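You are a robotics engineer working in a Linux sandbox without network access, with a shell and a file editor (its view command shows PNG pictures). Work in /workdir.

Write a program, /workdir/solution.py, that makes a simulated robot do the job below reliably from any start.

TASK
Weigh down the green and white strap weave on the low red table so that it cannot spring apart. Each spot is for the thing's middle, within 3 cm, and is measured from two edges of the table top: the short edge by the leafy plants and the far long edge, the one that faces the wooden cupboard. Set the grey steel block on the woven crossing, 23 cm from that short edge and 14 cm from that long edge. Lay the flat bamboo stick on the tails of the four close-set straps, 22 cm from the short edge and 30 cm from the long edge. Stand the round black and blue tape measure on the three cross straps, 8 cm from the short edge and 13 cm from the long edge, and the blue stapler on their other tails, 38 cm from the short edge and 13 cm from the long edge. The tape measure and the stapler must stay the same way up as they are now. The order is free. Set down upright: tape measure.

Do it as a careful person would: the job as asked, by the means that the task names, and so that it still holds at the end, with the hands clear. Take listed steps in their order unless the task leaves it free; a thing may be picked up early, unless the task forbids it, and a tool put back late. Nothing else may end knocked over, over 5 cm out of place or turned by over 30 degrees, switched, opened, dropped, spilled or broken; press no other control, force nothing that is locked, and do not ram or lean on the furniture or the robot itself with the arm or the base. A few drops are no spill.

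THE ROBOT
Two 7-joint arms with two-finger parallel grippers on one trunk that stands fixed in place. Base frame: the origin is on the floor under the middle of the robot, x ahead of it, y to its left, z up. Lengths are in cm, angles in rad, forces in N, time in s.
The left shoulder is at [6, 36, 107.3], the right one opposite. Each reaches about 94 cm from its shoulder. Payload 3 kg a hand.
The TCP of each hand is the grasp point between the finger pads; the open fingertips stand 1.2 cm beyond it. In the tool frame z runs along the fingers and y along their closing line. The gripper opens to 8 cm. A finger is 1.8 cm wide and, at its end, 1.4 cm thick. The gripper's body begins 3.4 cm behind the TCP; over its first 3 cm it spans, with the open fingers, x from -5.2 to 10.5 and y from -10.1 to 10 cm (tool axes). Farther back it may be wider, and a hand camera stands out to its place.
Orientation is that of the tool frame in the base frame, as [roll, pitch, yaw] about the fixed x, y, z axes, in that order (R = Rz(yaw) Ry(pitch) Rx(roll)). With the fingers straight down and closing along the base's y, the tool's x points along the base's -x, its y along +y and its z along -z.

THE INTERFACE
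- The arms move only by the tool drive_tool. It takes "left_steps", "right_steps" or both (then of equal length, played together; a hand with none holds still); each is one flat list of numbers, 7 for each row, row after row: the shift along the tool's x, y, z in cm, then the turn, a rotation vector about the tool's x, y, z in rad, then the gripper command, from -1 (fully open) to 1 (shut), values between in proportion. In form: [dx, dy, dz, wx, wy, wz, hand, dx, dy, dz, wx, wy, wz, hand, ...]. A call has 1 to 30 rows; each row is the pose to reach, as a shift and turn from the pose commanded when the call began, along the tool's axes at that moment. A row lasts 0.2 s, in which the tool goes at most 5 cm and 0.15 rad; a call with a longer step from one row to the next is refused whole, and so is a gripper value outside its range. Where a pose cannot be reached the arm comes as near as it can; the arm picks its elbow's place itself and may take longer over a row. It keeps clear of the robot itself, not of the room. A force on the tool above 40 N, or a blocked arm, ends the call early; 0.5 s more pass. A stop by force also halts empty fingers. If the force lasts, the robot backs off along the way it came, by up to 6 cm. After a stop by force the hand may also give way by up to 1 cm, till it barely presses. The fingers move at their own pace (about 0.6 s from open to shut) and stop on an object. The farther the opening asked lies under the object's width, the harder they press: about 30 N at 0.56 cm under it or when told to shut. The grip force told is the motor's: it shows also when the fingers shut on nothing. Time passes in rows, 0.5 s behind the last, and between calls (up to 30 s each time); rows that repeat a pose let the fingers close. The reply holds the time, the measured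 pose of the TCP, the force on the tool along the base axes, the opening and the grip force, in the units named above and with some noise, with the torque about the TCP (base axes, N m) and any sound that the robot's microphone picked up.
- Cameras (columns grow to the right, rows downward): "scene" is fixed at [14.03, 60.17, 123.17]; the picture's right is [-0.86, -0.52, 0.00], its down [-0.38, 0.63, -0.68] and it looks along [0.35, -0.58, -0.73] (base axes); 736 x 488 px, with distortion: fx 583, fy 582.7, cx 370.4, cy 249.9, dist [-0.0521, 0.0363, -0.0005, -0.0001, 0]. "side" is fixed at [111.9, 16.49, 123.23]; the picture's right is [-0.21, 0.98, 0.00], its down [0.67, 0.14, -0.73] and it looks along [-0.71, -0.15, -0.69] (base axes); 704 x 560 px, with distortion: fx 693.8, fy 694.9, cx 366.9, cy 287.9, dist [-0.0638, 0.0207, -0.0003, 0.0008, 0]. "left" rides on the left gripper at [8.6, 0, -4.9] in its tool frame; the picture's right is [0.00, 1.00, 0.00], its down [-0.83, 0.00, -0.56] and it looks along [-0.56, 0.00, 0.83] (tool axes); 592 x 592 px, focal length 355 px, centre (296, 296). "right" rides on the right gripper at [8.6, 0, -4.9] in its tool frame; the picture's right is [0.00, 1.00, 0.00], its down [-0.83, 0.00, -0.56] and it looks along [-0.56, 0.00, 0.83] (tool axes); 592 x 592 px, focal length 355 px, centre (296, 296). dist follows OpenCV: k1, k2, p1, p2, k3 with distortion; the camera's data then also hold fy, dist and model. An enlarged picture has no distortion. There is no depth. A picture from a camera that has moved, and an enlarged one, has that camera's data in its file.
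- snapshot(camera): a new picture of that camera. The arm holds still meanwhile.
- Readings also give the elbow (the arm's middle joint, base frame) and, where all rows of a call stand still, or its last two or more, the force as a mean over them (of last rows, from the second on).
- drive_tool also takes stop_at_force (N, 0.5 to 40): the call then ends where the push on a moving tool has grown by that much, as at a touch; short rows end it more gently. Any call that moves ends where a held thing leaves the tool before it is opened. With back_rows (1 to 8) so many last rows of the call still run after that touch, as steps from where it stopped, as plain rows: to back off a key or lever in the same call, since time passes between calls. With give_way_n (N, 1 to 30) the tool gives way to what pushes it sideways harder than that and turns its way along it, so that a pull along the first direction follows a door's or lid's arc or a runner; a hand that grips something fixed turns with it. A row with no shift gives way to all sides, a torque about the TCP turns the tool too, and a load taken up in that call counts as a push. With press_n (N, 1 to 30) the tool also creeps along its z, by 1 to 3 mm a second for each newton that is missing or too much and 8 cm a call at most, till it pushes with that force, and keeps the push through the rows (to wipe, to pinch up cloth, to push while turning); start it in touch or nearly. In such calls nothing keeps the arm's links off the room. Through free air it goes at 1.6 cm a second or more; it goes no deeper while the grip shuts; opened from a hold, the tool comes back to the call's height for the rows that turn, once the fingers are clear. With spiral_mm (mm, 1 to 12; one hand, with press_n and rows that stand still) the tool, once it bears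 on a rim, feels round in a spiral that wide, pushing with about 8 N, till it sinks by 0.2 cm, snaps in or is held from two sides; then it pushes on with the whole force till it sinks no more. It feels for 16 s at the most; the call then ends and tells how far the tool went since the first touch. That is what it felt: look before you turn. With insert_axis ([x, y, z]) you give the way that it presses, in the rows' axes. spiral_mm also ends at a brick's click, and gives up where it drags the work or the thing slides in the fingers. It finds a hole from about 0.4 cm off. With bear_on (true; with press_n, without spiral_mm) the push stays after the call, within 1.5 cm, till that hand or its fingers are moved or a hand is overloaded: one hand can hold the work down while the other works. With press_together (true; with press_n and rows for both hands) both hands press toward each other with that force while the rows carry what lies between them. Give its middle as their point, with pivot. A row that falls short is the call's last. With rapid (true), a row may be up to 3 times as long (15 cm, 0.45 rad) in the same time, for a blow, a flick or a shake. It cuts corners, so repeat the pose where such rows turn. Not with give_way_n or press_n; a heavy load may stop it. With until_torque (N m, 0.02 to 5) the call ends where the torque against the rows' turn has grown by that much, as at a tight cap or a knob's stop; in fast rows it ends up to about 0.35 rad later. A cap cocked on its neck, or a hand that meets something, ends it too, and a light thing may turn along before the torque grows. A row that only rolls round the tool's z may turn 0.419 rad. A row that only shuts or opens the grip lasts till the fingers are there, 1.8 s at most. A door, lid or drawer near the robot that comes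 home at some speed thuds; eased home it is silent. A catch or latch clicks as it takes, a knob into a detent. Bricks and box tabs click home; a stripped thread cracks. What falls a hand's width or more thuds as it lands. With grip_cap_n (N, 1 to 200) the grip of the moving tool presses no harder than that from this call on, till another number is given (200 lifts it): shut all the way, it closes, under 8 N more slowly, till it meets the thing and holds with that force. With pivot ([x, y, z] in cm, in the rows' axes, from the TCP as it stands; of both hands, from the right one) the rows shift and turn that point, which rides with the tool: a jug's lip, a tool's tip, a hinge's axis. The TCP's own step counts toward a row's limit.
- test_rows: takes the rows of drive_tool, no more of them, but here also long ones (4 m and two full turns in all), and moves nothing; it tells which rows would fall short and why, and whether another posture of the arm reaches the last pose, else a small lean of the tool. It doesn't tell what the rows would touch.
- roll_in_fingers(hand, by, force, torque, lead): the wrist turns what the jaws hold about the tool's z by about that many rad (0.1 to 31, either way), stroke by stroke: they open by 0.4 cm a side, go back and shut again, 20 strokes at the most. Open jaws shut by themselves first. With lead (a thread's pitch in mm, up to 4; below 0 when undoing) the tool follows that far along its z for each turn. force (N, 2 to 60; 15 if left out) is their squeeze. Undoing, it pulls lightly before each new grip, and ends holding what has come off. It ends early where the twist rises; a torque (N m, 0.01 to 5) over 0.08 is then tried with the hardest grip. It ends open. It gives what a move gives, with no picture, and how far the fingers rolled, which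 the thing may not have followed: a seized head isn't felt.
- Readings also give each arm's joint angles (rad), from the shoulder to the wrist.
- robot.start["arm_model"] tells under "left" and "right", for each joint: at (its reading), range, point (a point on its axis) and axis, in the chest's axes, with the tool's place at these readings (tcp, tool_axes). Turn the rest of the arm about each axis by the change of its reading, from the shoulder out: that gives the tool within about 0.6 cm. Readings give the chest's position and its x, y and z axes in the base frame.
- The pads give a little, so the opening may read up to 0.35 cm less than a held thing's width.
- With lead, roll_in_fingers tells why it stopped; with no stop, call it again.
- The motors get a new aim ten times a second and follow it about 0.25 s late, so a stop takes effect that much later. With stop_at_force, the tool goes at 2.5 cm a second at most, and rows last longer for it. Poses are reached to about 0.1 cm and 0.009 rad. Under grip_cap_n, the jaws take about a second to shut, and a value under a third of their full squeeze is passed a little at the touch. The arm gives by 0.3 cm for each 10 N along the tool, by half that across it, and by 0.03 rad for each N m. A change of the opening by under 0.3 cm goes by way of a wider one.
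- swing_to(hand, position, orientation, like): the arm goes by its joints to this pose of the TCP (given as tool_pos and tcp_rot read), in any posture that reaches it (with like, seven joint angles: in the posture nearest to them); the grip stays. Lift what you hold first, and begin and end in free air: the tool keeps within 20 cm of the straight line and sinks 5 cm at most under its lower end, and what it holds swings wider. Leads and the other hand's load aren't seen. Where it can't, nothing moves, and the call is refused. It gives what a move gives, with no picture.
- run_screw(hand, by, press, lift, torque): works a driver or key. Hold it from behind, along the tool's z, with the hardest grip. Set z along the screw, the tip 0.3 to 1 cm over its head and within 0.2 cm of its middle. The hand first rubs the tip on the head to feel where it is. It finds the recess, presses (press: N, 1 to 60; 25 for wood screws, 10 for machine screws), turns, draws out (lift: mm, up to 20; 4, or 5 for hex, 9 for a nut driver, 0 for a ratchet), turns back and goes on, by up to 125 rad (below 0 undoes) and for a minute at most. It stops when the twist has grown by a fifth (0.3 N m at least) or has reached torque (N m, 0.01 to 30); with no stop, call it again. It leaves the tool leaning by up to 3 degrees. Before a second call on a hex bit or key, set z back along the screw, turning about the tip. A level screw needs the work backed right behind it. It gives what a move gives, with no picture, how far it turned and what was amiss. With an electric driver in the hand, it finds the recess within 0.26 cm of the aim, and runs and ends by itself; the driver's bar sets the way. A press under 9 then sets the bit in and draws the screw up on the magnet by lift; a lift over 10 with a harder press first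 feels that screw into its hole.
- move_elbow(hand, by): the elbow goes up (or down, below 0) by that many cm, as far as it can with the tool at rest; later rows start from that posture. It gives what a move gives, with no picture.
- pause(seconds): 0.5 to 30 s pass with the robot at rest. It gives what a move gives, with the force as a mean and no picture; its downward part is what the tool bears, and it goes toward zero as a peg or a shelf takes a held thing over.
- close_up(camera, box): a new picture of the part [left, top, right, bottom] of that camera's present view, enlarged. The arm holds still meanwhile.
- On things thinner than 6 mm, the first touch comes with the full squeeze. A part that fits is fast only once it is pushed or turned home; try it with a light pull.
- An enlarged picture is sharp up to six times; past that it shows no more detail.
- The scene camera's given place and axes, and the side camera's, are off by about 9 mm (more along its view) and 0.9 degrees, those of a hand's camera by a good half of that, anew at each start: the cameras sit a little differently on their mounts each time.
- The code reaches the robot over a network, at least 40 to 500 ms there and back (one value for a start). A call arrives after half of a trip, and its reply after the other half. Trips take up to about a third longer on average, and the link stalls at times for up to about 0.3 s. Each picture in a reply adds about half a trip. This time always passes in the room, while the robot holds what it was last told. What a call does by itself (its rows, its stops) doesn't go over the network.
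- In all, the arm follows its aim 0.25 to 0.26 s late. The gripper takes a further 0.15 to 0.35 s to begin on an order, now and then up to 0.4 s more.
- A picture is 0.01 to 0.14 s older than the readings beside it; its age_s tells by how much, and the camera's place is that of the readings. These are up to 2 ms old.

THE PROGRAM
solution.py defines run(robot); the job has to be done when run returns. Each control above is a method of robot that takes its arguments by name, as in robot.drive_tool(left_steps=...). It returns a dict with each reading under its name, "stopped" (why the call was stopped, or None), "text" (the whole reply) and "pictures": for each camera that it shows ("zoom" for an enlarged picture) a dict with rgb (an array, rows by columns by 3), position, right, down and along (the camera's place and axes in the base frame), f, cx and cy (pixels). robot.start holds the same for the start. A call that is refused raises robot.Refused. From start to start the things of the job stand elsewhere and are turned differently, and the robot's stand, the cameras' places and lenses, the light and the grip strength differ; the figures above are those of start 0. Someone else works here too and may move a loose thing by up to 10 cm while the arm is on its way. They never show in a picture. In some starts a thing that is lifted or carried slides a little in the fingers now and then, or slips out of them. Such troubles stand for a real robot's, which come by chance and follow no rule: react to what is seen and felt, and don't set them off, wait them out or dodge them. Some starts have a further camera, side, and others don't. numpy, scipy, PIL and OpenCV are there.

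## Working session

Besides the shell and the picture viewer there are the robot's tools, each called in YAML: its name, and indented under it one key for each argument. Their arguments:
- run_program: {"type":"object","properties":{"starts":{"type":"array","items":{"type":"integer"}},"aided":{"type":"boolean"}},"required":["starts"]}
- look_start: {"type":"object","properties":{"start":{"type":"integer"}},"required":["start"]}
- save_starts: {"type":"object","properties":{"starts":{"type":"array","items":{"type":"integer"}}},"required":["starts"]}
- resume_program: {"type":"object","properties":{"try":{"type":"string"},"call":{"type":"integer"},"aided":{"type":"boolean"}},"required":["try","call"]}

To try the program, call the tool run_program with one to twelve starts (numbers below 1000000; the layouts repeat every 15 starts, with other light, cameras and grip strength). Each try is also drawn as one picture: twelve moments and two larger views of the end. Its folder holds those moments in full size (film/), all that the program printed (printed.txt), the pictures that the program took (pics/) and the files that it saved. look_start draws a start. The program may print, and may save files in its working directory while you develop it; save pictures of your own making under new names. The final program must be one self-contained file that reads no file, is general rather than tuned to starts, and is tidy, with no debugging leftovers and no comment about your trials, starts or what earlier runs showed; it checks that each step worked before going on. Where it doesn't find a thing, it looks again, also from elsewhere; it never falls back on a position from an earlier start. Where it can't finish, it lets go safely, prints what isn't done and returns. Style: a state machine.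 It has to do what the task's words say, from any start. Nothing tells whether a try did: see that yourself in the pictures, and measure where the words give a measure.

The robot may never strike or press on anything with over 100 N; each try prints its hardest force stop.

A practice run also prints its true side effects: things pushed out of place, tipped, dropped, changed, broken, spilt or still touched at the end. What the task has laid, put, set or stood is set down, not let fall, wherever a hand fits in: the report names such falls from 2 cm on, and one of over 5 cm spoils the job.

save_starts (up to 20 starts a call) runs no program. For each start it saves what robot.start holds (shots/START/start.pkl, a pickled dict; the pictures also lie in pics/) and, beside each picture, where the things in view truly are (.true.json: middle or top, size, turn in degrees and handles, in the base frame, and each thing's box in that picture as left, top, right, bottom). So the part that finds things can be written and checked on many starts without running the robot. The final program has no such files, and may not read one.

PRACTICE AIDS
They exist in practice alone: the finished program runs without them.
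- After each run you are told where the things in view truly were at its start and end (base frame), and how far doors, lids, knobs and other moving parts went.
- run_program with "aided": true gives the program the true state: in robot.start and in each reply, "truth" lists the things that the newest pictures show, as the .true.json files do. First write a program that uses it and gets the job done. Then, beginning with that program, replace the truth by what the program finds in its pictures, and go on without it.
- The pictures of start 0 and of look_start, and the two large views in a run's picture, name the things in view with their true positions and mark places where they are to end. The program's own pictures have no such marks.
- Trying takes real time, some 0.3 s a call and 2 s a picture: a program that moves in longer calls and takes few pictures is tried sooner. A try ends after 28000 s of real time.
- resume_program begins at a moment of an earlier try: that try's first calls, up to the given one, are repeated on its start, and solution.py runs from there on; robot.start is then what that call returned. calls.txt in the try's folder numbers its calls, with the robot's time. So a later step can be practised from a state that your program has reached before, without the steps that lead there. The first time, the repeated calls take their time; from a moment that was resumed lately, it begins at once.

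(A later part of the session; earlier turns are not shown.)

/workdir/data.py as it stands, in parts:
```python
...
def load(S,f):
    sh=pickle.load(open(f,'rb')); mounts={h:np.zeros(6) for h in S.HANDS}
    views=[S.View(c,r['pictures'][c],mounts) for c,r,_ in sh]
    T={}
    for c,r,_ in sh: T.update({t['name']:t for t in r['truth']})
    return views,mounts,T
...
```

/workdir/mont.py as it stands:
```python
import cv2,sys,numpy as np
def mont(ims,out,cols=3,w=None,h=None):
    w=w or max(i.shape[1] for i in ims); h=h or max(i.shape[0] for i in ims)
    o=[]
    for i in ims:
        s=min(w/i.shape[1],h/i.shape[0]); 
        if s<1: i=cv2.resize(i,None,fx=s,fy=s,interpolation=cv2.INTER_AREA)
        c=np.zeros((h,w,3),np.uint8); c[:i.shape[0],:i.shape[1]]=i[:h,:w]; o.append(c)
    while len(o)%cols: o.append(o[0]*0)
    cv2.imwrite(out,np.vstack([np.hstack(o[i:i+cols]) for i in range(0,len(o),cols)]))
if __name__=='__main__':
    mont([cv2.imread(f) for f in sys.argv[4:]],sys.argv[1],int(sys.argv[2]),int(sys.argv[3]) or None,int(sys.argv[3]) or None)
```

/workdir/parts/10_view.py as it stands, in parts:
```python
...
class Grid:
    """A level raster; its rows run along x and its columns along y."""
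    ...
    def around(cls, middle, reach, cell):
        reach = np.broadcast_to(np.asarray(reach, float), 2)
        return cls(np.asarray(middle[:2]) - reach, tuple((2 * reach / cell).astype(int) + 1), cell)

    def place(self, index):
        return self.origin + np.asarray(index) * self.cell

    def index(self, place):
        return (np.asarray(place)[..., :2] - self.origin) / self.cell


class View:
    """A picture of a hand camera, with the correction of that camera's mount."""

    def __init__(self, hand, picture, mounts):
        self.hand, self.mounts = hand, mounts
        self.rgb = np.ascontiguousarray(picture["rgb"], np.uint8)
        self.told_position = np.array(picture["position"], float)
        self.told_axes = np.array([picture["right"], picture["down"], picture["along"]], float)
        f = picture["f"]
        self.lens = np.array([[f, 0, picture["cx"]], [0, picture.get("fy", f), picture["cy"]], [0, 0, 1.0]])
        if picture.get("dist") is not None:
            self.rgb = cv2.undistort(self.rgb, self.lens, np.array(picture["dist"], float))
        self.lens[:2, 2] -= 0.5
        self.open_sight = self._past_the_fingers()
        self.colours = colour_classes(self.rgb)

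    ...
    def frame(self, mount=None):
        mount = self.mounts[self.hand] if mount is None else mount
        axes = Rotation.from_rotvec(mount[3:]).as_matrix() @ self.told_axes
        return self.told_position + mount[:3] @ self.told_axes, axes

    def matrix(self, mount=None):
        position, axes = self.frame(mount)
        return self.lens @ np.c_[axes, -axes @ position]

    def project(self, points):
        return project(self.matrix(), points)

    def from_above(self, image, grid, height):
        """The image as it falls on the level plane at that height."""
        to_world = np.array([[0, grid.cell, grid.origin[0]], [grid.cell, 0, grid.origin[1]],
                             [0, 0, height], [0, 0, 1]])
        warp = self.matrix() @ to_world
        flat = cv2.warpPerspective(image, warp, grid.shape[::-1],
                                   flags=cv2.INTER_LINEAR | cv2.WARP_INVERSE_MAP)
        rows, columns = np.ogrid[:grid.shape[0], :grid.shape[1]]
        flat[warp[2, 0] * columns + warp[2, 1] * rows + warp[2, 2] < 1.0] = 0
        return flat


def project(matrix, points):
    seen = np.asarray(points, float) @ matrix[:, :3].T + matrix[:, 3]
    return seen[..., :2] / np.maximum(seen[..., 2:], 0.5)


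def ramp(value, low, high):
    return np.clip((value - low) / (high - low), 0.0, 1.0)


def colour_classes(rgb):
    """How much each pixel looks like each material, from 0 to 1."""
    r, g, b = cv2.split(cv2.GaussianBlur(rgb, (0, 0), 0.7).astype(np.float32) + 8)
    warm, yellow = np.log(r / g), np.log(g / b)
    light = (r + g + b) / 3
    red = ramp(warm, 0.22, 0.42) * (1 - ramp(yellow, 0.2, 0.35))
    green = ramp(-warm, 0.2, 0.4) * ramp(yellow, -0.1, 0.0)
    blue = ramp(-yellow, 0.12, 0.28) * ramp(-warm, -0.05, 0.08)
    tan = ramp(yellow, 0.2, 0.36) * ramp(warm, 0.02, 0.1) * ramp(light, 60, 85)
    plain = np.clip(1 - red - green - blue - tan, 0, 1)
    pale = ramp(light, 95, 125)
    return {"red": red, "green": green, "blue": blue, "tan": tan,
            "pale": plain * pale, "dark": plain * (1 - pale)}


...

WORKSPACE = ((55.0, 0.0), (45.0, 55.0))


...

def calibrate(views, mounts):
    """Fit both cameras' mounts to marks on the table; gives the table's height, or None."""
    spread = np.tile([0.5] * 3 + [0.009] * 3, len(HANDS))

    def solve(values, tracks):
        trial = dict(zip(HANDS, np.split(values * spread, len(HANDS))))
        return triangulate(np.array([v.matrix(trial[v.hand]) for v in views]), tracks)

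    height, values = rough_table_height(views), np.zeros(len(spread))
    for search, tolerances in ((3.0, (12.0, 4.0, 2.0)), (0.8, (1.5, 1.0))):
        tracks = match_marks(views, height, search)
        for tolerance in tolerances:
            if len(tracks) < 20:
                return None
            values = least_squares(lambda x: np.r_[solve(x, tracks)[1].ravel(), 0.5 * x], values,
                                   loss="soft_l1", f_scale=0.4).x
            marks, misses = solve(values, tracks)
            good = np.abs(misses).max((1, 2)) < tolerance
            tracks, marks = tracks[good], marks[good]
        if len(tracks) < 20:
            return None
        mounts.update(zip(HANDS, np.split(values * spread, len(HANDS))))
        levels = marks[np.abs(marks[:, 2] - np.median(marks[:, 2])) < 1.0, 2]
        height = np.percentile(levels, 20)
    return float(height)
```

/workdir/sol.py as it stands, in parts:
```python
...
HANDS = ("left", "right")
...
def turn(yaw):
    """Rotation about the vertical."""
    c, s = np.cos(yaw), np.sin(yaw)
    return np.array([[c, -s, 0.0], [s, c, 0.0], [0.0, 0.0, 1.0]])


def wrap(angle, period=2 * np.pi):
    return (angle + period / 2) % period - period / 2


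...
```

View /workdir/my/a.png

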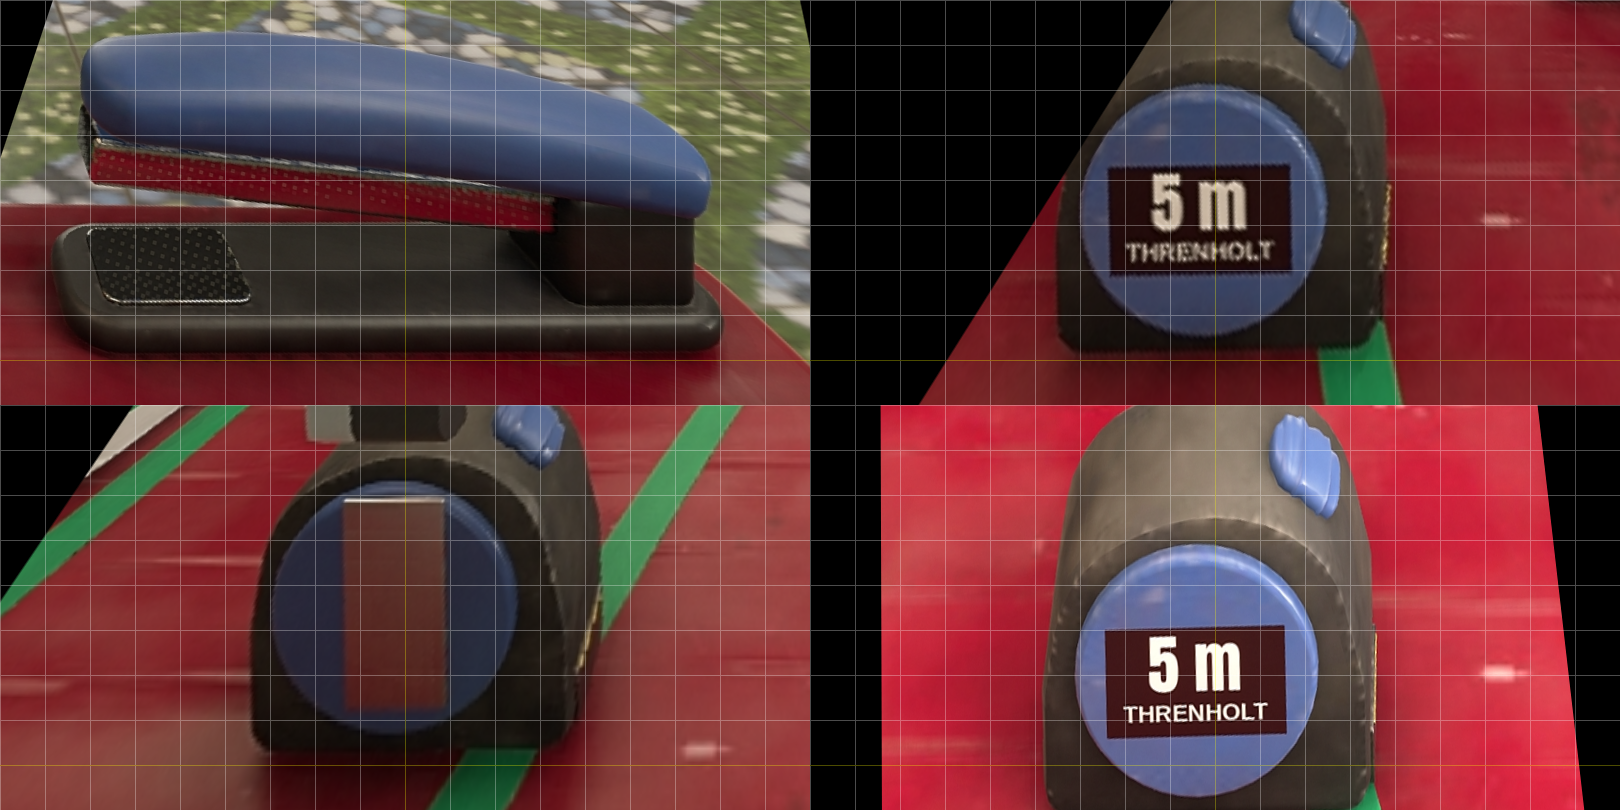

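```bash
cd /workdir; cat > parts/05_things.py <<'E'

# ------------------------------------------------------------------ things

def prism(profile, half_width):
    """Corner points of a side profile (length, height) given some width."""
    return np.array([(a, side * half_width, z) for a, z in profile for side in (-1, 1)], float)


def arch(middle, radius, start=0.0, end=np.pi):
    return [(middle[0] + radius * np.cos(a), middle[1] + radius * np.sin(a))
            for a in np.linspace(start, end, 11)]


@dataclass(frozen=True, eq=False)
class Kind:
    """A thing's shape and looks; its own x is its length, and z is 0 at its foot."""
    name: str
    size: tuple
    figure: np.ndarray      # corners of the convex part by which it is recognised
    colours: dict           # how much each colour class speaks for that part
    spot: tuple             # from the plants' edge and from the far edge
    lengthwise: bool        # whether it ends along the table, or across it
    balance: float          # where along its length it is best held
    leeway: float           # how far from there it may be held
    grip_heights: tuple     # of the TCP over its foot, best first
    grip_width: float
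    weight: float


TAPE = Kind(
    "tape measure", (7.2, 3.4, 6.7),
    np.vstack([prism([(-3.4, 0), (3.4, 0), (3.6, 2.5), (2.6, 6.0)] + arch((-0.2, 3.3), 3.3), 1.35),
               prism(arch((-0.2, 3.3), 2.7, 0, 2 * np.pi), 1.62)]),
    {"dark": 1, "blue": 1, "pale": 0.4}, (8, 13), False, 0.0, 0.8, (4.2,), 3.2, 2.0)
STAPLER = Kind(
    "stapler", (15.0, 3.8, 6.0),
    np.vstack([prism([(-6.1, 4.7), (-6.1, 5.4), (-2, 5.2), (3, 4.5), (6.7, 3.7), (6.7, 3.0)], 1.62),
               prism([(-6.7, 4.8), (-6.7, 5.6), (-4, 6.0), (0, 5.7), (4, 5.0), (7.2, 3.9), (7.1, 3.1)], 0.8)]),
    {"blue": 1}, (38, 13), False, 0.5, 5.0, (4.1,), 3.3, 2.5)
BLOCK = Kind(
    "steel block", (12.0, 4.0, 2.5), prism([(-6, 2.45), (6, 2.45)], 2.0),
    {"pale": 1, "dark": 0.7}, (23, 14), True, 0.0, 1.6, (1.7, 2.2), 4.0, 9.2)
STICK = Kind(
    "bamboo stick", (18.0, 2.2, 0.7), prism([(-9, 0.1), (-9, 0.7), (9, 0.7), (9, 0.1)], 1.1),
    {"tan": 1}, (22, 30), True, 0.0, 6.0, (1.3,), 2.2, 0.2)
KINDS = (TAPE, BLOCK, STAPLER, STICK)


@dataclass(frozen=True, eq=False)
class Thing:
    kind: Kind
    foot: np.ndarray        # the middle of its underside
    yaw: float

    def to_world(self, points):
        return np.asarray(points, float) @ turn(self.yaw).T + self.foot

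    def box(self, margin=0.0):
        length, width, height = self.kind.size
        end = length / 2 + margin
        return self.to_world(prism([(-end, 0), (-end, height), (end, height), (end, 0)], width / 2 + margin))


@dataclass
class Table:
    corner: np.ndarray      # on the top, where the plants' edge meets the far edge
    axes: np.ndarray        # rows: away from the plants, and away from the far edge
    size: np.ndarray
    straps: tuple = None    # a grid, and the share of strap in each of its cells

    @property
    def height(self):
        return self.corner[2]

    @property
    def yaw(self):
        return np.arctan2(self.axes[0, 1], self.axes[0, 0])

    def to_world(self, spots):
        return self.corner + np.asarray(spots, float) @ self.axes

    def to_spot(self, points):
        return (np.asarray(points) - self.corner) @ self.axes.T

    def inset(self, points):
        """How far within the top's edges the points lie."""
        spots = self.to_spot(points)
        return np.minimum(spots, self.size - spots).min(-1)

    def outline(self, margin=0.0):
        return self.to_world(np.array([(0, 0), (1, 0), (1, 1), (0, 1)]) * (self.size - 2 * margin) + margin)

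    def strap_share(self, points):
        grid, share = self.straps
        return float(map_coordinates(share, grid.index(points).T, order=1).mean())

    def goal(self, kind):
        return Thing(kind, self.to_world(kind.spot), self.yaw + (0.0 if kind.lengthwise else np.pi / 2))

    def miss(self, thing):
        return float(np.linalg.norm(self.to_spot(thing.foot) - thing.kind.spot))

E
cat > parts/20_find.py <<'E'

# ------------------------------------------------------------------ finding

def silhouette(view, matrix, points):
    """The outline in the picture of the convex body with these corners, cut off behind the lens."""
    ahead = points @ matrix[2, :3] + matrix[2, 3] > 1.0
    if ahead.sum() < 3:
        return np.zeros((3, 2))
    pixels = np.clip(project(matrix, points[ahead]), -4 * len(view.rgb), 5 * len(view.rgb))
    return cv2.convexHull(pixels.astype(np.float32))[:, 0].astype(float)


def paint(view, points):
    """A mask of the convex body with these corners."""
    mask = np.zeros(view.rgb.shape[:2], np.float32)
    return cv2.fillConvexPoly(mask, np.int32(np.round(silhouette(view, view.matrix(), points))), 1)


class Evidence:
    """What one view says for (+1) and against (-1) a body, summed quickly within outlines."""

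    def __init__(self, view, likeness, weight):
        self.view, self.matrix = view, view.matrix()
        self.votes, self.weight = (2 * likeness - 1) * weight, weight
        self.sums = [np.cumsum(np.pad(image, 1), 1, dtype=float) for image in (self.votes, weight)]

    def within(self, points, what=0):
        """The votes (what=0) or the visible area (what=1) within the body's outline."""
        outline = silhouette(self.view, self.matrix, points)
        outline = np.vstack([outline, outline[:1]])
        lengths = np.r_[0, np.cumsum(np.hypot(*np.diff(outline, axis=0).T))]
        stations = np.union1d(lengths, np.linspace(0, lengths[-1], 200))
        x, y = (np.interp(stations, lengths, outline[:, i]) for i in (0, 1))
        middles = [(y[1:] + y[:-1]) / 2 + 1, (x[1:] + x[:-1]) / 2 + 0.5]
        return map_coordinates(self.sums[what], middles, order=1, mode="nearest") @ np.diff(y)

    def full_area(self, points):
        return cv2.contourArea(silhouette(self.view, self.matrix, points).astype(np.float32))


def climb(score, start, steps):
    """The nearest peak of a score."""
    start = np.asarray(start, float)
    simplex = np.vstack([np.zeros(len(start)), np.eye(len(start))])
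    found = minimize(lambda x: -score(start + x * steps), simplex[0], method="Nelder-Mead",
                     options={"initial_simplex": simplex, "xatol": 0.02, "fatol": np.inf, "maxfev": 400})
    return start + found.x * steps, -found.fun


def mean_from_above(views, images, weights, grid, height):
    """The weighted mean of per-view images on a level plane, and the sum of the weights."""
    total = sum(v.from_above(image * weight, grid, height) for v, image, weight in zip(views, images, weights))
    cover = sum(v.from_above(weight, grid, height) for v, weight in zip(views, weights))
    return total / np.maximum(cover, 0.2), cover


def find_table(views, height):
    """The red top's rectangle, with the plants' short edge and the far long edge told apart."""
    grid = Grid.around(*WORKSPACE, 0.25)
    sights = [v.open_sight for v in views]
    red, cover = mean_from_above(views, [v.colours["red"] for v in views], sights, grid, height)
    mask = cv2.morphologyEx(np.uint8(red > 0.5), cv2.MORPH_OPEN, np.ones((7, 7), np.uint8))
    mask = cv2.morphologyEx(mask, cv2.MORPH_CLOSE, np.ones((45, 45), np.uint8))
    count, labels, stats, _ = cv2.connectedComponentsWithStats(mask)
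    if count < 2:
        return None
    cells = np.argwhere(labels == 1 + stats[1:, cv2.CC_STAT_AREA].argmax())
    middle, size, degrees = cv2.minAreaRect(grid.place(cells).astype(np.float32))
    yaw = np.radians(degrees) + (np.pi / 2 if size[0] < size[1] else 0.0)

    def table(x, y, yaw, length, width, side=1):
        across = turn(yaw)[:, 1] * -np.sign(turn(yaw)[:2, 1] @ (x, y))
        axes, size = np.array([side * turn(yaw)[:, 0], across]), np.array([length, width])
        return Table(np.array([x, y, height]) - size / 2 @ axes, axes, size)

    evidence = [Evidence(v, v.colours["red"], v.open_sight) for v in views]
    best = np.array([*middle, yaw, max(size), min(size)])
    for steps in ([0.5, 0.5, 0.015, -1, -1], [0.2, 0.2, 0.005, 0.3, 0.3]):
        best, _ = climb(lambda x: sum(e.within(table(*x).outline()) for e in evidence), best, np.array(steps))
    leaves, _ = mean_from_above(views, [v.colours["leaf"] for v in views], sights, grid, height)

    def leafiness(candidate):
        beyond = list(itertools.product(np.arange(-22, -4, 0.5), np.arange(0, candidate.size[1], 0.5)))
        return map_coordinates(leaves, grid.index(candidate.to_world(beyond)).T, order=0).mean()

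    found = max((table(*best, side) for side in (1, -1)), key=leafiness)
    corners = found.outline(-2.0)
    rim = np.linspace(corners, np.roll(corners, 1, 0), 30)
    in_sight = map_coordinates(cover, grid.index(rim).T, order=1) > 0.5
    holds_spots = all(found.inset(found.to_world(kind.spot)) > 5 for kind in KINDS)
    found.debug = [leafiness(table(*best, side)) for side in (1, -1)], in_sight.mean(1)
    return found if holds_spots and in_sight.mean(1).min() > 0.5 else None


def map_straps(views, table, things):
    grid = Grid.around(*WORKSPACE, 0.25)
    bare = [v.open_sight * paint(v, table.outline()) * clear_of(v, things) for v in views]
    straps = [v.colours["green"] + v.colours["pale"] for v in views]
    return grid, ramp(mean_from_above(views, straps, bare, grid, table.height)[0], 0.3, 0.7)


def clear_of(view, things):
    """1 where the picture shows none of these things."""
    mask = np.ones(view.rgb.shape[:2], np.float32)
    for thing in things:
        mask *= 1 - paint(view, thing.box(0.1))
    return mask


def gather_evidence(kind, views, table, others):
    """Greys count only against the red top; other things' places count as unknown."""
    evidence = []
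    for view in views:
        likeness = sum(share * view.colours[name] for name, share in kind.colours.items())
        weight = view.open_sight * clear_of(view, others)
        if "dark" in kind.colours:
            weight = weight * paint(view, table.outline(0.4))
        evidence.append(Evidence(view, likeness, weight))
    return evidence


def rough_places(kind, evidence, table, count=3):
    """The best few matches of the figure's plan view, anywhere on the table."""
    grid = Grid.around(table.to_world(table.size / 2), table.size.max() / 2 + 10, 0.4)
    level = table.height + np.percentile(kind.figure[:, 2], 60)
    votes, cover = mean_from_above([e.view for e in evidence], [np.sign(e.votes) for e in evidence],
                                   [e.weight for e in evidence], grid, level)
    cells = grid.place(np.stack(np.indices(grid.shape), -1))
    on_table = table.inset(np.dstack([cells, np.zeros(grid.shape)])) > -0.5
    half = np.ptp(kind.figure[:, :2], axis=0) / 2
    offsets = np.stack(np.mgrid[-28:29, -28:29], -1) * grid.cell
    yaws, scores = np.arange(0, np.pi, np.pi / 24), []
    for yaw in yaws:
        beyond = (np.abs(offsets @ turn(yaw)[:2, :2]) - half).max(-1)
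        inner, ring = beyond <= 0, (beyond > 0.3) & (beyond < 1.5)
        kernel = inner / inner.sum() - 0.3 * ring / ring.sum()
        scores.append(np.where(on_table, cv2.filter2D(votes, -1, kernel.astype(np.float32)), -1))
    scores, places = np.array(scores), []
    for _ in range(count):
        i, row, column = np.unravel_index(scores.argmax(), scores.shape)
        if scores[i, row, column] < 0.15:
            break
        places.append(Thing(kind, np.array([*cells[row, column], table.height]), yaws[i]))
        scores[:, np.linalg.norm(cells - cells[row, column], axis=-1) < kind.size[0] / 3] = -1
    return places


def refine(thing, evidence):
    """The thing moved to where its figure best covers its colours, and the votes it gets there."""
    def moved(shift):
        return replace(thing, foot=thing.to_world([shift[0], shift[1], 0]), yaw=thing.yaw + shift[2])

    def votes(shift):
        figure = moved(shift).to_world(thing.kind.figure)
        return sum(e.within(figure) for e in evidence)

    shift = np.zeros(3)
    for scale in (1.0, 0.4):
        shift, total = climb(votes, shift, scale * np.array([0.6, 0.4, 0.8 / thing.kind.size[0]]))
    return moved(shift), total


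def judge(thing, evidence):
    """The figure's mean vote, its lead over the rim around it, and how many views' worth of it is seen."""
    figure = thing.kind.figure
    inner = thing.to_world(figure)
    outer = thing.to_world(figure + np.sign(figure - figure.mean(0)) * (0.8, 0.8, 0))
    votes, area, wide_votes, wide_area = (
        sum(e.within(body, what) for e in evidence) for body in (inner, outer) for what in (0, 1))
    fill = votes / max(area, 1.0)
    seen = sum(e.within(inner, 1) / max(e.full_area(inner), 1.0) for e in evidence)
    return fill, fill - (wide_votes - votes) / max(wide_area - area, 1.0), seen


def convincing(fill, lead, seen):
    return fill > 0.6 and lead > 0.6 and seen > 0.4


def find_thing(kind, views, table, others, guesses=None):
    """The thing near one of the guesses, or else anywhere on the table; None if it isn't seen."""
    evidence = gather_evidence(kind, views, table, others)
    best, best_mark = None, 0.0
    for guess in guesses or rough_places(kind, evidence, table):
        flips = (0.0,) if guesses or kind in (BLOCK, STICK) else (0.0, np.pi)
        thing, _ = max((refine(replace(guess, yaw=guess.yaw + flip), evidence) for flip in flips),
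                       key=lambda found: found[1])
        fill, lead, seen = judge(thing, evidence)
        LOG.append((kind.name, thing.foot[:2].round(1), round(fill, 2), round(lead, 2), round(seen, 1)))
        if convincing(fill, lead, seen) and fill + lead > best_mark:
            best, best_mark = thing, fill + lead
    return best


LOG = []


def find_things(views, table):
    """Every thing that the views show; the tall and plainly coloured ones first, as they hide the rest."""
    things = {}
    for kind in (STAPLER, TAPE, BLOCK, STICK):
        thing = find_thing(kind, views, table, things.values())
        if thing:
            things[kind] = thing
    return things

E
python3 - <<'E'
p='parts/10_view.py'; s=open(p).read()
s=s.replace('''    return {"red": red, "green": green, "blue": blue, "tan": tan,
''','''    leaf = ramp(yellow, 0.25, 0.4) * ramp(-warm, -0.05, 0.03)
    return {"red": red, "green": green, "blue": blue, "tan": tan, "leaf": leaf,
''').replace("    return float(height)","    return float(height) - STRAP_THICKNESS").replace("WORKSPACE = ((55.0, 0.0), (45.0, 55.0))","WORKSPACE = ((55.0, 0.0), (45.0, 55.0))\nSTRAP_THICKNESS = 0.1")
open(p,'w').write(s)
E
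cat parts/*.py > sol.py; cat > t_find.py <<'E'
import sol as S,data,time,numpy as np,pickle,os
np.set_printoptions(precision=2,suppress=True,linewidth=200)
N={S.TAPE:'tape measure',S.STAPLER:'stapler',S.BLOCK:'steel weight',S.STICK:'bamboo packing stick'}
def err(t,T): 
    return '%5.2f %5.2f %4.0f'%(*(t.foot[:2]-T[N[t.kind]]['centre'][:2]),np.degrees(S.wrap(t.yaw-np.radians(T[N[t.kind]]['yaw']),2*np.pi if t.kind in (S.TAPE,S.STAPLER) else np.pi))) if t else 'None'
for f in data.FILES:
    views,m,T=data.load(S,f)
    cf=f+'.cal'
    if not os.path.exists(cf): h=S.calibrate(views[:6],m); pickle.dump((h,m),open(cf,'wb'))
    h,m2=pickle.load(open(cf,'rb')); m.update(m2); t=time.time()
    tb=S.find_table(views[2:6],h); t1=time.time()-t
    print(f[5:16],round(h,2),'table',tb.to_world(tb.size/2)[:2]-T['low table']['centre'][:2],tb.size,round(np.degrees(tb.yaw),1),np.array(tb.debug[0]),round(t1,1))
    S.LOG.clear(); t=time.time(); th=S.find_things(views[2:6],tb)
    print('   ',' | '.join(k.name[:4]+' '+err(th.get(k),T) for k in S.KINDS),round(time.time()-t,1))
    print('   ',' '.join('%s %.2f/%.2f/%.1f'%(l[0][:4],*l[2:]) for l in S.LOG)); S.LOG.clear()
    out=[]
    for k,i in ((S.TAPE,7),(S.BLOCK,9),(S.STAPLER,8),(S.STICK,6)):
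        x=S.find_thing(k,[views[i]],tb,[o for o in th.values() if o.kind.size[2]>k.size[2]],[th[k]]); out.append(k.name[:4]+' '+err(x,T)+' %.2f/%.2f'%S.LOG[-1][2:4])
    print('  H ',' | '.join(out))
E
python3 t_find.py
```

```text
005_start30 52.05 table [-0.09 -0.02] [62.69 43.52] 88.1 [0.48 0.02] 0.5
    tape  0.04  0.22    1 | stee  0.02  0.12    1 | stap  0.04  0.11   -0 | bamb -0.03  0.01   -1 3.5
    stap 0.93/1.81/2.8 stap 0.93/1.81/2.8 stap 0.93/1.81/2.8 tape 0.83/1.44/3.7 tape 0.83/1.44/3.7 tape 0.83/1.44/3.7 stee 0.97/1.77/2.1 stee 0.42/0.64/4.0 stee 0.97/1.77/2.1 bamb 0.64/1.63/2.2 bamb 0.64/1.64/2.2 bamb 0.64/1.63/2.2
  H  tape None 0.00/0.00 | stee  0.01  0.13   -1 0.89/1.88 | stap  0.01  0.06    0 1.00/1.87 | bamb None 0.47/1.46
005_start31 52.07 table [-0.08  0.12] [63.1  43.44] 88.1 [0.38 0.06] 0.4
    tape  0.06  0.05    3 | stee -0.01  0.05    0 | stap -0.02  0.11    0 | bamb -0.07  0.01   -0 3.5
    stap 0.91/1.84/2.9 stap 0.91/1.84/2.9 stap 0.91/1.84/2.9 tape 0.86/1.38/4.0 tape 0.86/1.37/4.0 tape 0.86/1.37/4.0 stee 0.95/1.65/4.0 stee 0.95/1.65/4.0 stee 0.95/1.65/4.0 bamb 0.79/1.76/3.0 bamb 0.79/1.76/3.0 bamb 0.79/1.76/3.0
  H  tape None 0.00/0.00 | stee -0.05  0.03    0 0.88/1.85 | stap -0.03  0.13    0 1.00/1.87 | bamb  0.10  0.08    1 0.65/1.65
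005_start32 52.18 table [ 0.06 -0.1 ] [62.58 43.48] 87.8 [0.49 0.04] 0.5
    tape -0.06 -0.01    2 | stee -0.01  0.00    0 | stap  0.05  0.08   -0 | bamb  0.04 -0.10   -0 3.7
    stap 0.87/1.69/3.6 stap 0.87/1.69/3.6 stap 0.87/1.69/3.6 tape 0.84/1.42/4.0 tape 0.84/1.42/4.0 tape 0.84/1.42/4.0 stee 0.98/1.51/3.9 stee 0.98/1.51/3.9 stee 0.98/1.51/3.9 bamb 0.72/1.70/3.1 bamb 0.72/1.70/3.1 bamb 0.72/1.70/3.1
  H  tape None 0.00/0.00 | stee -0.08  0.00    0 0.96/1.83 | stap -0.05  0.09    0 1.00/1.82 | bamb None 0.54/1.51
005_start33 52.08 table [0.02 0.13] [62.13 43.41] 88.2 [0.54 0.05] 0.4
    tape -0.01  0.04    1 | stee  0.02 -0.03    0 | stap  0.06 -0.00   -0 | bamb  0.04  0.02   -1 3.8
    stap 0.94/1.84/2.3 stap 0.94/1.84/2.3 stap 0.94/1.84/2.3 tape 0.79/1.42/3.5 tape 0.79/1.42/3.5 tape 0.79/1.42/3.5 stee 0.99/1.75/2.4 stee 0.98/1.76/2.4 stee 0.99/1.76/2.4 bamb 0.72/1.71/2.5 bamb 0.72/1.71/2.5 bamb 0.72/1.71/2.5
  H  tape None 0.00/0.00 | stee -0.02  0.12    0 0.95/1.89 | stap  0.00  0.13    0 1.00/1.88 | bamb  0.08  0.16    1 0.64/1.64
005_start34 52.35 table [-0.09  0.11] [62.95 43.55] 88.2 [0.4  0.07] 0.4
    tape -0.02  0.06   -0 | stee -0.14 -0.10    1 | stap None | bamb -0.06 -0.11   -0 4.1
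    stap 0.52/1.45/4.0 stap 0.52/1.46/4.0 stap 2.98/4.12/-0.0 tape 0.86/1.41/4.0 tape 0.78/0.79/4.0 tape 0.78/0.79/4.0 stee 0.95/1.78/2.5 stee 0.95/1.78/2.5 stee 0.95/1.77/2.5 bamb 0.75/1.73/2.5 bamb 0.75/1.73/2.5 bamb 0.75/1.73/2.5Traceback (most recent call last):
  File "/workdir/t_find.py", line 18, in <module>
    x=S.find_thing(k,[views[i]],tb,[o for o in th.values() if o.kind.size[2]>k.size[2]],[th[k]]); out.append(k.name[:4]+' '+err(x,T)+' %.2f/%.2f'%S.LOG[-1][2:4])
                                                                                         ~~^^^
KeyError: Kind(name='stapler', size=(15.0, 3.8, 6.0), figure=array([[-6.1 , -1.62,  4.7 ],
       [-6.1 ,  1.62,  4.7 ],
       [-6.1 , -1.62,  5.4 ],
       [-6.1 ,  1.62,  5.4 ],
       [-2.  , -1.62,  5.2 ],
       [-2.  ,  1.62,  5.2 ],
       [ 3.  , -1.62,  4.5 ],
       [ 3.  ,  1.62,  4.5 ],
       [ 6.7 , -1.62,  3.7 ],
       [ 6.7 ,  1.62,  3.7 ],
       [ 6.7 , -1.62,  3.  ],
       [ 6.7 ,  1.62,  3.  ],
       [-6.7 , -0.8 ,  4.8 ],
       [-6.7 ,  0.8 ,  4.8 ],
       [-6.7 , -0.8 ,  5.6 ],
       [-6.7 ,  0.8 ,  5.6 ],
       [-4.  , -0.8 ,  6.  ],
       [-4.  ,  0.8 ,  6.  ],
       [ 0.  , -0.8 ,  5.7 ],
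       [ 0.  ,  0.8 ,  5.7 ],
       [ 4.  , -0.8 ,  5.  ],
       [ 4.  ,  0.8 ,  5.  ],
       [ 7.2 , -0.8 ,  3.9 ],
       [ 7.2 ,  0.8 ,  3.9 ],
       [ 7.1 , -0.8 ,  3.1 ],
       [ 7.1 ,  0.8 ,  3.1 ]]), colours={'blue': 1}, spot=(38, 13), lengthwise=False, balance=0.5, leeway=5.0, grip_heights=(4.1,), grip_width=3.3, weight=2.5)
```

```bash
cd /workdir; cat > t_col.py <<'E'
import sol as S,data,numpy as np,pickle,os,cv2
from mont import mont
np.set_printoptions(precision=2,suppress=True,linewidth=200)
ims=[]
def st(v,P):
    uv=v.project(P); ok=(uv>2).all(-1)&(uv<589).all(-1); uv=uv[ok].astype(int); uv=uv[v.open_sight[uv[:,1],uv[:,0]]>0]
    if len(uv)<3: return ' '*15
    return fm(v.rgb[uv[:,1],uv[:,0]])
def fm(px):
    r,g,b=np.median(px,0)+8.; return '%5.2f %5.2f %3d'%(np.log(r/g),np.log(g/b),(r+g+b)/3)
print('view | finger | white strap | cap | stick | block | tape')
for f in data.FILES[:7:2]+data.FILES[5:6]:
    views,m,T=data.load(S,f); cf=f+'.cal'
    if not os.path.exists(cf): h=S.calibrate(views[:6],m); pickle.dump((h,m),open(cf,'wb'))
    h,m2=pickle.load(open(cf,'rb')); m.update(m2)
    def line(n,z,L): c=T[n]['centre']; return np.array([(c[0],c[1]+a,h+z) for a in np.linspace(-L,L,30)])
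    c=np.array(T['far cross strap on the red table']['centre']); W=np.array([c+[-0.035*a*0,a,0] for a in np.linspace(-4,4,20)])
    for i in (2,4,8,3,5,6):
        v=views[i]; print(f[14:16],v.hand[0],i,'|',fm(np.vstack([v.rgb[545:560,30:50].reshape(-1,3),v.rgb[545:560,-50:-30].reshape(-1,3)])),'|',st(v,W),'|',st(v,line('stapler',5.3,5)),'|',st(v,line('bamboo packing stick',.7,7)),'|',st(v,line('steel weight',2.5,5)),'|',st(v,line('tape measure',6,2)))
    c=T['bamboo packing stick']['centre']; g=S.Grid.around(c,(2,10),.02); im=views[6].from_above(views[6].rgb,g,h+.7)[:,:,::-1].copy(); im[::50]=255; im[:,::50]=255; ims.append(im)
mont(ims[:3],'my/a.png',1)
E
python3 t_col.py
```

```text
view | finger | white strap | cap | stick | block | tape
30 l 2 |  0.02  0.00 167 |  0.17  0.02 165 | -0.15 -0.36 153 |                 |  0.00 -0.01 235 |  0.08  0.04  95
30 l 4 |  0.03  0.01 182 |  0.29 -0.02 143 | -0.16 -0.38 146 |                 |  0.04  0.01 200 |  0.10  0.03  96
30 l 8 |  0.03  0.01 171 |                 | -0.16 -0.37 148 |  0.21  0.43 170 |                 |                
30 r 3 |  0.03  0.00 197 |  0.27 -0.04 157 |                 |  0.20  0.42 169 |                 |  0.09  0.07  91
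30 r 5 |  0.07  0.08 176 |  0.05  0.01 235 | -0.19 -0.39 162 |  0.23  0.44 158 | -0.01 -0.02 215 |  0.07  0.05 108
30 r 6 |  0.09  0.08 122 |                 |                 |  0.18  0.35 167 |                 |  0.07  0.04 108
32 l 2 |  0.03  0.04 141 |  0.21 -0.01 171 | -0.17 -0.34 160 |                 |  0.01  0.02 246 |  0.05  0.07  96
32 l 4 | -0.01  0.02 143 |  0.17  0.02 166 | -0.17 -0.35 160 |  0.17  0.46 168 |  0.01  0.01 255 |  0.05  0.06  92
32 l 8 |  0.03  0.00 128 |                 | -0.18 -0.38 153 |  0.16  0.45 172 |  0.02  0.02 252 |                
32 r 3 |  0.01  0.04 146 |  0.39 -0.04 130 | -0.12 -0.27 173 |  0.17  0.44 177 | -0.00  0.00 262 |  0.08  0.04  90
32 r 5 |  0.00  0.01 206 |  0.05  0.04 231 | -0.15 -0.32 185 |  0.18  0.42 187 |  0.00  0.00 263 |  0.07  0.04  99
32 r 6 |  0.01  0.01 191 |                 |                 |  0.15  0.35 195 |  0.00  0.00 263 |  0.06  0.04 109
34 l 2 |  0.03  0.07 159 |  0.13  0.09 191 | -0.07 -0.27 150 |  0.23  0.46 173 |  0.07  0.08 199 |  0.11  0.14  93
34 l 4 |  0.06  0.09 164 |  0.24  0.09 162 | -0.08 -0.25 144 |                 |  0.01  0.03 250 |  0.12  0.13  82
34 l 8 |  0.06  0.09 142 |  0.20  0.09 150 | -0.10 -0.30 138 |  0.26  0.53 148 |                 |  0.11  0.13  97
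34 r 3 |  0.04  0.11 106 |  0.33  0.04 135 | -0.05 -0.18 168 |  0.21  0.49 163 |                 |  0.10  0.11  86
34 r 5 |  0.04  0.07 110 |  0.09  0.05 204 | -0.05 -0.19 161 |  0.23  0.49 146 |  0.00  0.03 220 |  0.10  0.11  79
34 r 6 |  0.04  0.08 125 |                 |                 |  0.18  0.37 169 |                 |                
36 l 2 | -0.00  0.01 205 |  0.08  0.09 197 | -0.09 -0.27 182 |                 |  0.05  0.04 249 |  0.09  0.07  99
36 l 4 |  0.03  0.04 155 |  0.36  0.00 149 | -0.10 -0.28 180 |  0.18  0.48 192 |  0.00  0.00 263 |  0.08  0.08  95
36 l 8 |  0.07  0.05 159 |                 | -0.11 -0.34 154 |  0.16  0.46 196 |  0.00  0.02 261 | -0.07 -0.35 124
36 r 3 |  0.01 -0.01 176 |  0.07  0.09 206 | -0.10 -0.25 178 |  0.14  0.39 203 |  0.00  0.00 263 |  0.10  0.05  95
36 r 5 |  0.02  0.03 192 |  0.07  0.02 235 | -0.17 -0.31 176 |  0.14  0.38 204 | -0.00  0.00 228 |  0.06  0.07  97
36 r 6 |  0.02  0.05 143 |  0.04  0.02 227 |                 |  0.14  0.36 197 |  0.00 -0.00 221 |  0.09  0.08 111
35 l 2 |  0.01 -0.03 178 |  0.08  0.02 164 | -0.05 -0.32 146 |                 | -0.02 -0.03 236 |  0.08  0.02  89
35 l 4 |  0.01 -0.05 168 |  0.17 -0.02 165 | -0.13 -0.40 129 |  0.23  0.43 149 |  0.05 -0.00 213 |  0.06  0.04  83
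35 l 8 |  0.02 -0.04 159 |  0.07  0.02 105 | -0.11 -0.35 130 |  0.20  0.37 168 |  0.01 -0.04 150 |  0.07 -0.01  95
35 r 3 | -0.01 -0.04 217 |  0.09  0.03 179 |                 |  0.19  0.38 157 | -0.02 -0.05 124 |  0.08  0.05  85
35 r 5 |  0.01 -0.02 166 |  0.09 -0.02 198 | -0.25 -0.45 125 |  0.21  0.43 155 | -0.00 -0.01 102 |  0.08  0.05  89
35 r 6 | -0.02  0.01 123 |                 |                 |  0.21  0.39 151 | -0.02 -0.01 255 |                
```

View /workdir/my/a.png

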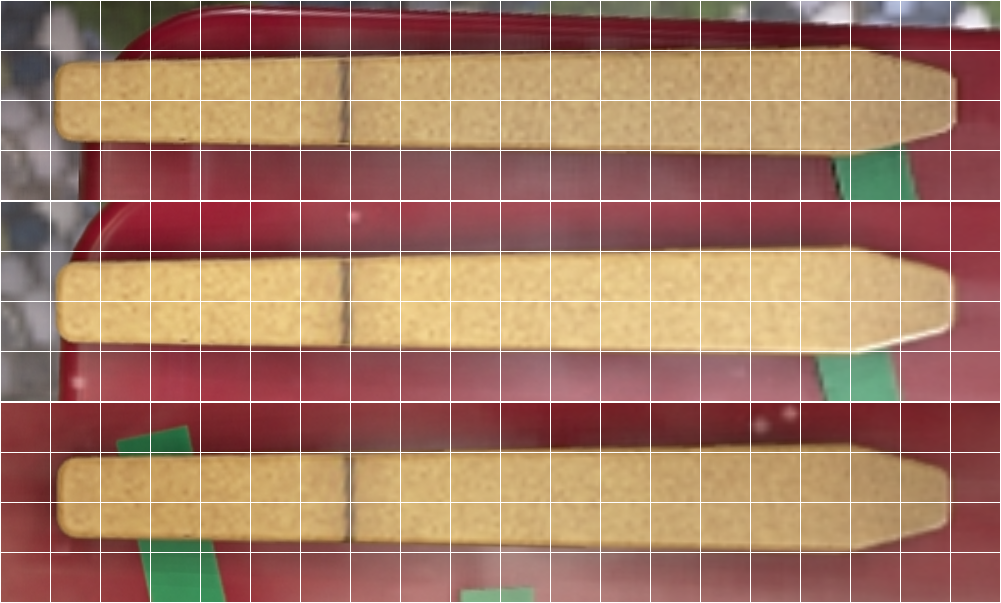

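```bash
cd /workdir; python3 - <<'E'
p='parts/10_view.py'; s=open(p).read()
s=s.replace('''class View:
    """A picture of a hand camera, with the correction of that camera's mount."""

    def __init__(self, hand, picture, mounts):
        self.hand, self.mounts = hand, mounts
''','''@dataclass(eq=False)
class Camera:
    """What has been learnt of a hand camera: its mount's shift and turn, and its colour cast."""
    mount: np.ndarray = field(default_factory=lambda: np.zeros(6))
    whites: list = field(default_factory=list)

    def balanced(self, rgb):
        """The picture with the white shanks of the opened fingers made neutral."""
        height, width = rgb.shape[:2]
        strip = rgb[int(0.92 * height):int(0.95 * height)]
        shanks = np.hstack([strip[:, int(a * width):int((a + 0.035) * width)] for a in (0.05, 0.915)])
        white = np.median(shanks, (0, 1)) + 1
        self.whites.append(white / white.mean())
        return rgb / np.clip(np.median(self.whites, 0), 0.85, 1.15).astype(np.float32)


class View:
    """A picture of a hand camera, taken with the fingers open."""

    def __init__(self, camera, picture):
        self.camera = camera
''').replace("colour_classes(self.rgb)","colour_classes(camera.balanced(self.rgb))").replace("self.mounts[self.hand] if","self.camera.mount if")
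s=s.replace('''    def from_above(self''','''    def on_plane(self, height):
        """Where each pixel's ray meets the level plane at that height (far off if it doesn't)."""
        position, axes = self.frame()
        rows, columns = np.indices(self.rgb.shape[:2])
        rays = np.dstack([columns, rows, np.ones(rows.shape)]) @ (np.linalg.inv(self.lens).T @ axes)
        return position + rays * (height - position[2]) / np.minimum(rays[..., 2:], -1e-3)

    def from_above(self''')
s=s.replace("cv2.GaussianBlur(rgb, (0, 0), 0.7).astype(np.float32) + 8","cv2.GaussianBlur(rgb, (0, 0), 0.7) + 8")
s=s.replace("blue = ramp(-yellow, 0.12, 0.28) * ramp(-warm, -0.05, 0.08)","blue = ramp(-yellow, 0.1, 0.24) * ramp(-warm, -0.1, 0.02)")
s=s.replace("tan = ramp(yellow, 0.2, 0.36) * ramp(warm, 0.02, 0.1)","tan = ramp(yellow, 0.14, 0.28) * ramp(warm, -0.02, 0.06)")
s=s.replace("(1 - ramp(yellow, 0.2, 0.35))","(1 - ramp(yellow, 0.14, 0.28))")
s=s.replace('''def calibrate(views, mounts):''','def calibrate(views):').replace('''    spread = np.tile([0.5] * 3 + [0.009] * 3, len(HANDS))
''','''    cameras = list(dict.fromkeys(view.camera for view in views))
    spread = np.tile([0.5] * 3 + [0.009] * 3, len(cameras))
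''').replace("dict(zip(HANDS, np.split(values * spread, len(HANDS))))","dict(zip(cameras, np.split(values * spread, len(cameras))))").replace("trial[v.hand]","trial[v.camera]")
s=s.replace("        mounts.update(zip(HANDS, np.split(values * spread, len(HANDS))))\n","        for camera, mount in zip(cameras, np.split(values * spread, len(cameras))):\n            camera.mount = mount\n")
open(p,'w').write(s)
p='parts/20_find.py'; s=open(p).read()
s=s.replace("v.open_sight * paint(v, table.outline()) * clear_of","v.open_sight * over_table(v, table) * clear_of").replace("paint(view, table.outline(0.4))","over_table(view, table)")
s=s.replace('''def clear_of(''','''def over_table(view, table):
    """1 where the table top is the background."""
    return np.float32(table.inset(view.on_plane(table.height)) > 0.4)


def clear_of(''').replace("kind in (BLOCK, STICK)","kind is BLOCK")
open(p,'w').write(s)
p='parts/05_things.py'; s=open(p).read()
s=s.replace('''"bamboo stick", (18.0, 2.2, 0.7), prism([(-9, 0.1), (-9, 0.7), (9, 0.7), (9, 0.1)], 1.1),''','''"bamboo stick", (18.0, 2.2, 0.7),
    np.vstack([prism([(a, 0.4), (a, 0.7)], half) for a, half in ((-8.95, 0.78), (7, 1.1), (9, 0.5))]),''').replace("(1.3,), 2.2","(1.3,), 1.9").replace('"dark": 0.7}','"dark": 0.8}')
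open(p,'w').write(s)
E
cat > data.py <<'E'
import pickle,glob,numpy as np,os
def load(S,f,n=6):
    sh=pickle.load(open(f,'rb')); cams={h:S.Camera() for h in S.HANDS}
    views=[S.View(cams[c],r['pictures'][c]) for c,r,_ in sh]
    T={}
    for c,r,_ in sh: T.update({t['name']:t for t in r['truth']})
    cf=f+'.cal'
    if not os.path.exists(cf): h=S.calibrate(views[:n]); pickle.dump((h,{k:c.mount for k,c in cams.items()}),open(cf,'wb'))
    h,m=pickle.load(open(cf,'rb'))
    for k in m: cams[k].mount=m[k]
    return views,h,T
FILES=sorted(glob.glob('runs/005_*/shots.pkl'))
E
python3 - <<'E'
s=open('t_find.py').read()
a=s.index("    views,m,T"); b=s.index("t=time.time()")
s=s[:a]+"    views,h,T=data.load(S,f); "+s[b:]
s=s.replace("""    print('   ',' '.join('%s %.2f/%.2f/%.1f'%(l[0][:4],*l[2:]) for l in S.LOG)); S.LOG.clear()""","""    print('   ',' '.join(dict.fromkeys('%s %.1f/%.1f'%(l[0][:4],*l[2:4]) for l in S.LOG))); S.LOG.clear()""")
open('t_find.py','w').write(s)
E
cat parts/*.py > sol.py; python3 t_find.py 2>&1 | cut -c1-200
```

```text
005_start30 52.05 table [-0.02  0.05] [62.84 43.54] 88.2 [0.52 0.02] 0.3
    tape  0.06  0.17    1 | stee  0.02  0.03    1 | stap  0.07  0.11    0 | bamb  0.04  0.09    0 4.2
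    stap 1.0/1.8 tape 0.9/1.4 stee 1.0/1.7 stee 0.5/0.6 bamb 1.0/1.8
  H  tape -0.17  0.03    4 0.90/1.35 | stee  0.00  0.12   -1 0.91/1.90 | stap  0.01  0.07    0 1.01/1.86 | bamb  0.01 -0.00    0 0.93/1.90
005_start31 52.07 table [-0.09  0.13] [63.02 43.37] 88.1 [0.44 0.04] 0.3
    tape  0.08  0.05    3 | stee -0.02  0.05    0 | stap -0.01  0.10    0 | bamb -0.07  0.05    0 5.4
    stap 1.0/1.8 tape 0.9/1.3 stee 1.0/1.5 bamb 1.0/1.8
  H  tape -0.05  0.13    1 0.97/1.16 | stee -0.05  0.03    0 0.92/1.87 | stap -0.04  0.15    0 1.00/1.86 | bamb  0.02 -0.04    0 0.97/1.95
005_start32 52.18 table [-0.24  0.11] [62.8  43.38] 88.7 [0.48 0.03] 0.4
    tape -0.06 -0.01    2 | stee -0.01 -0.03    0 | stap -0.02  0.02    1 | bamb  0.06 -0.07    0 4.1
    stap 0.9/1.6 tape 0.8/1.4 stee 1.0/1.4 stee 0.5/0.7 bamb 1.0/1.8
  H  tape -0.11  0.10   -1 0.90/1.39 | stee -0.08  0.01    0 0.95/1.78 | stap -0.05  0.10    0 1.00/1.79 | bamb -0.01  0.04    0 0.96/1.91
005_start33 52.08 table [-0.01 -0.05] [62.51 43.35] 88.1 [0.56 0.04] 0.4
    tape -0.01  0.06    1 | stee  0.02 -0.07    0 | stap  0.07 -0.00   -0 | bamb  0.11 -0.05    0 4.5
    stap 1.0/1.8 tape 0.8/1.4 stee 1.0/1.8 bamb 1.0/1.8
  H  tape -0.04  0.13    2 0.92/1.44 | stee -0.02  0.12    0 0.95/1.93 | stap  0.01  0.13    0 1.00/1.88 | bamb -0.00  0.05   -0 0.98/1.93
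005_start34 52.35 table [-0.11  0.05] [62.81 43.58] 88.3 [0.42 0.04] 0.4
    tape -0.03  0.04    0 | stee -0.15 -0.03   -0 | stap -0.05  0.19    0 | bamb -0.01 -0.06   -0 4.8
    stap 0.9/1.7 tape 0.9/1.4 stee 1.0/1.8 bamb 1.0/1.8
  H  tape -0.20  0.25    2 0.92/1.28 | stee  0.01  0.32    0 0.93/1.94 | stap  0.01  0.20    0 1.00/1.87 | bamb -0.11  0.08    0 0.86/1.82
005_start35 51.99 table [-0.14  0.11] [62.9 43.4] 88.5 [0.38 0.05] 0.4
    tape  0.10  0.31 -176 | stee -0.02 -0.04   -0 | stap -0.02  0.14    0 | bamb  0.06 -0.01   -0 4.5
    stap 0.9/1.7 tape 0.9/1.5 stee 0.9/1.4 stee 0.4/0.6 bamb 1.0/1.7
  H  tape -0.04  0.14 -177 0.99/1.35 | stee  0.05 -0.02   -0 0.92/1.83 | stap  0.07  0.09    0 1.00/1.87 | bamb  0.07 -0.04   -0 0.99/1.93
005_start36 51.93 table [-0.13  0.08] [63.   43.43] 88.7 [0.51 0.06] 0.4
    tape -0.07 -0.01    1 | stee  0.01  0.07    0 | stap -0.01  0.14    0 | bamb  0.02 -0.15    0 4.7
    stap 0.9/1.8 tape 0.9/1.5 stee 1.0/1.5 bamb 1.0/1.7
  H  tape -0.12 -0.05    3 0.90/1.37 | stee -0.02  0.03    0 0.96/1.66 | stap -0.03  0.09   -0 1.02/1.83 | bamb  0.08 -0.12    0 0.97/1.91
005_start37 52.12 table [-0.31  0.07] [63.07 43.92] 88.6 [0.52 0.05] 0.6
    tape -0.27  0.14  177 | stee -0.08  0.09   -0 | stap -0.06  0.11   -0 | bamb -0.09 -0.12    1 4.9
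    stap 1.0/1.8 tape 0.8/1.6 stee 1.0/1.9 bamb 1.0/1.8
  H  tape -0.10 -0.02 -180 0.91/1.31 | stee -0.02  0.21   -0 0.95/1.97 | stap  0.02  0.21   -0 1.00/1.83 | bamb -0.03 -0.10    1 0.94/1.89
```

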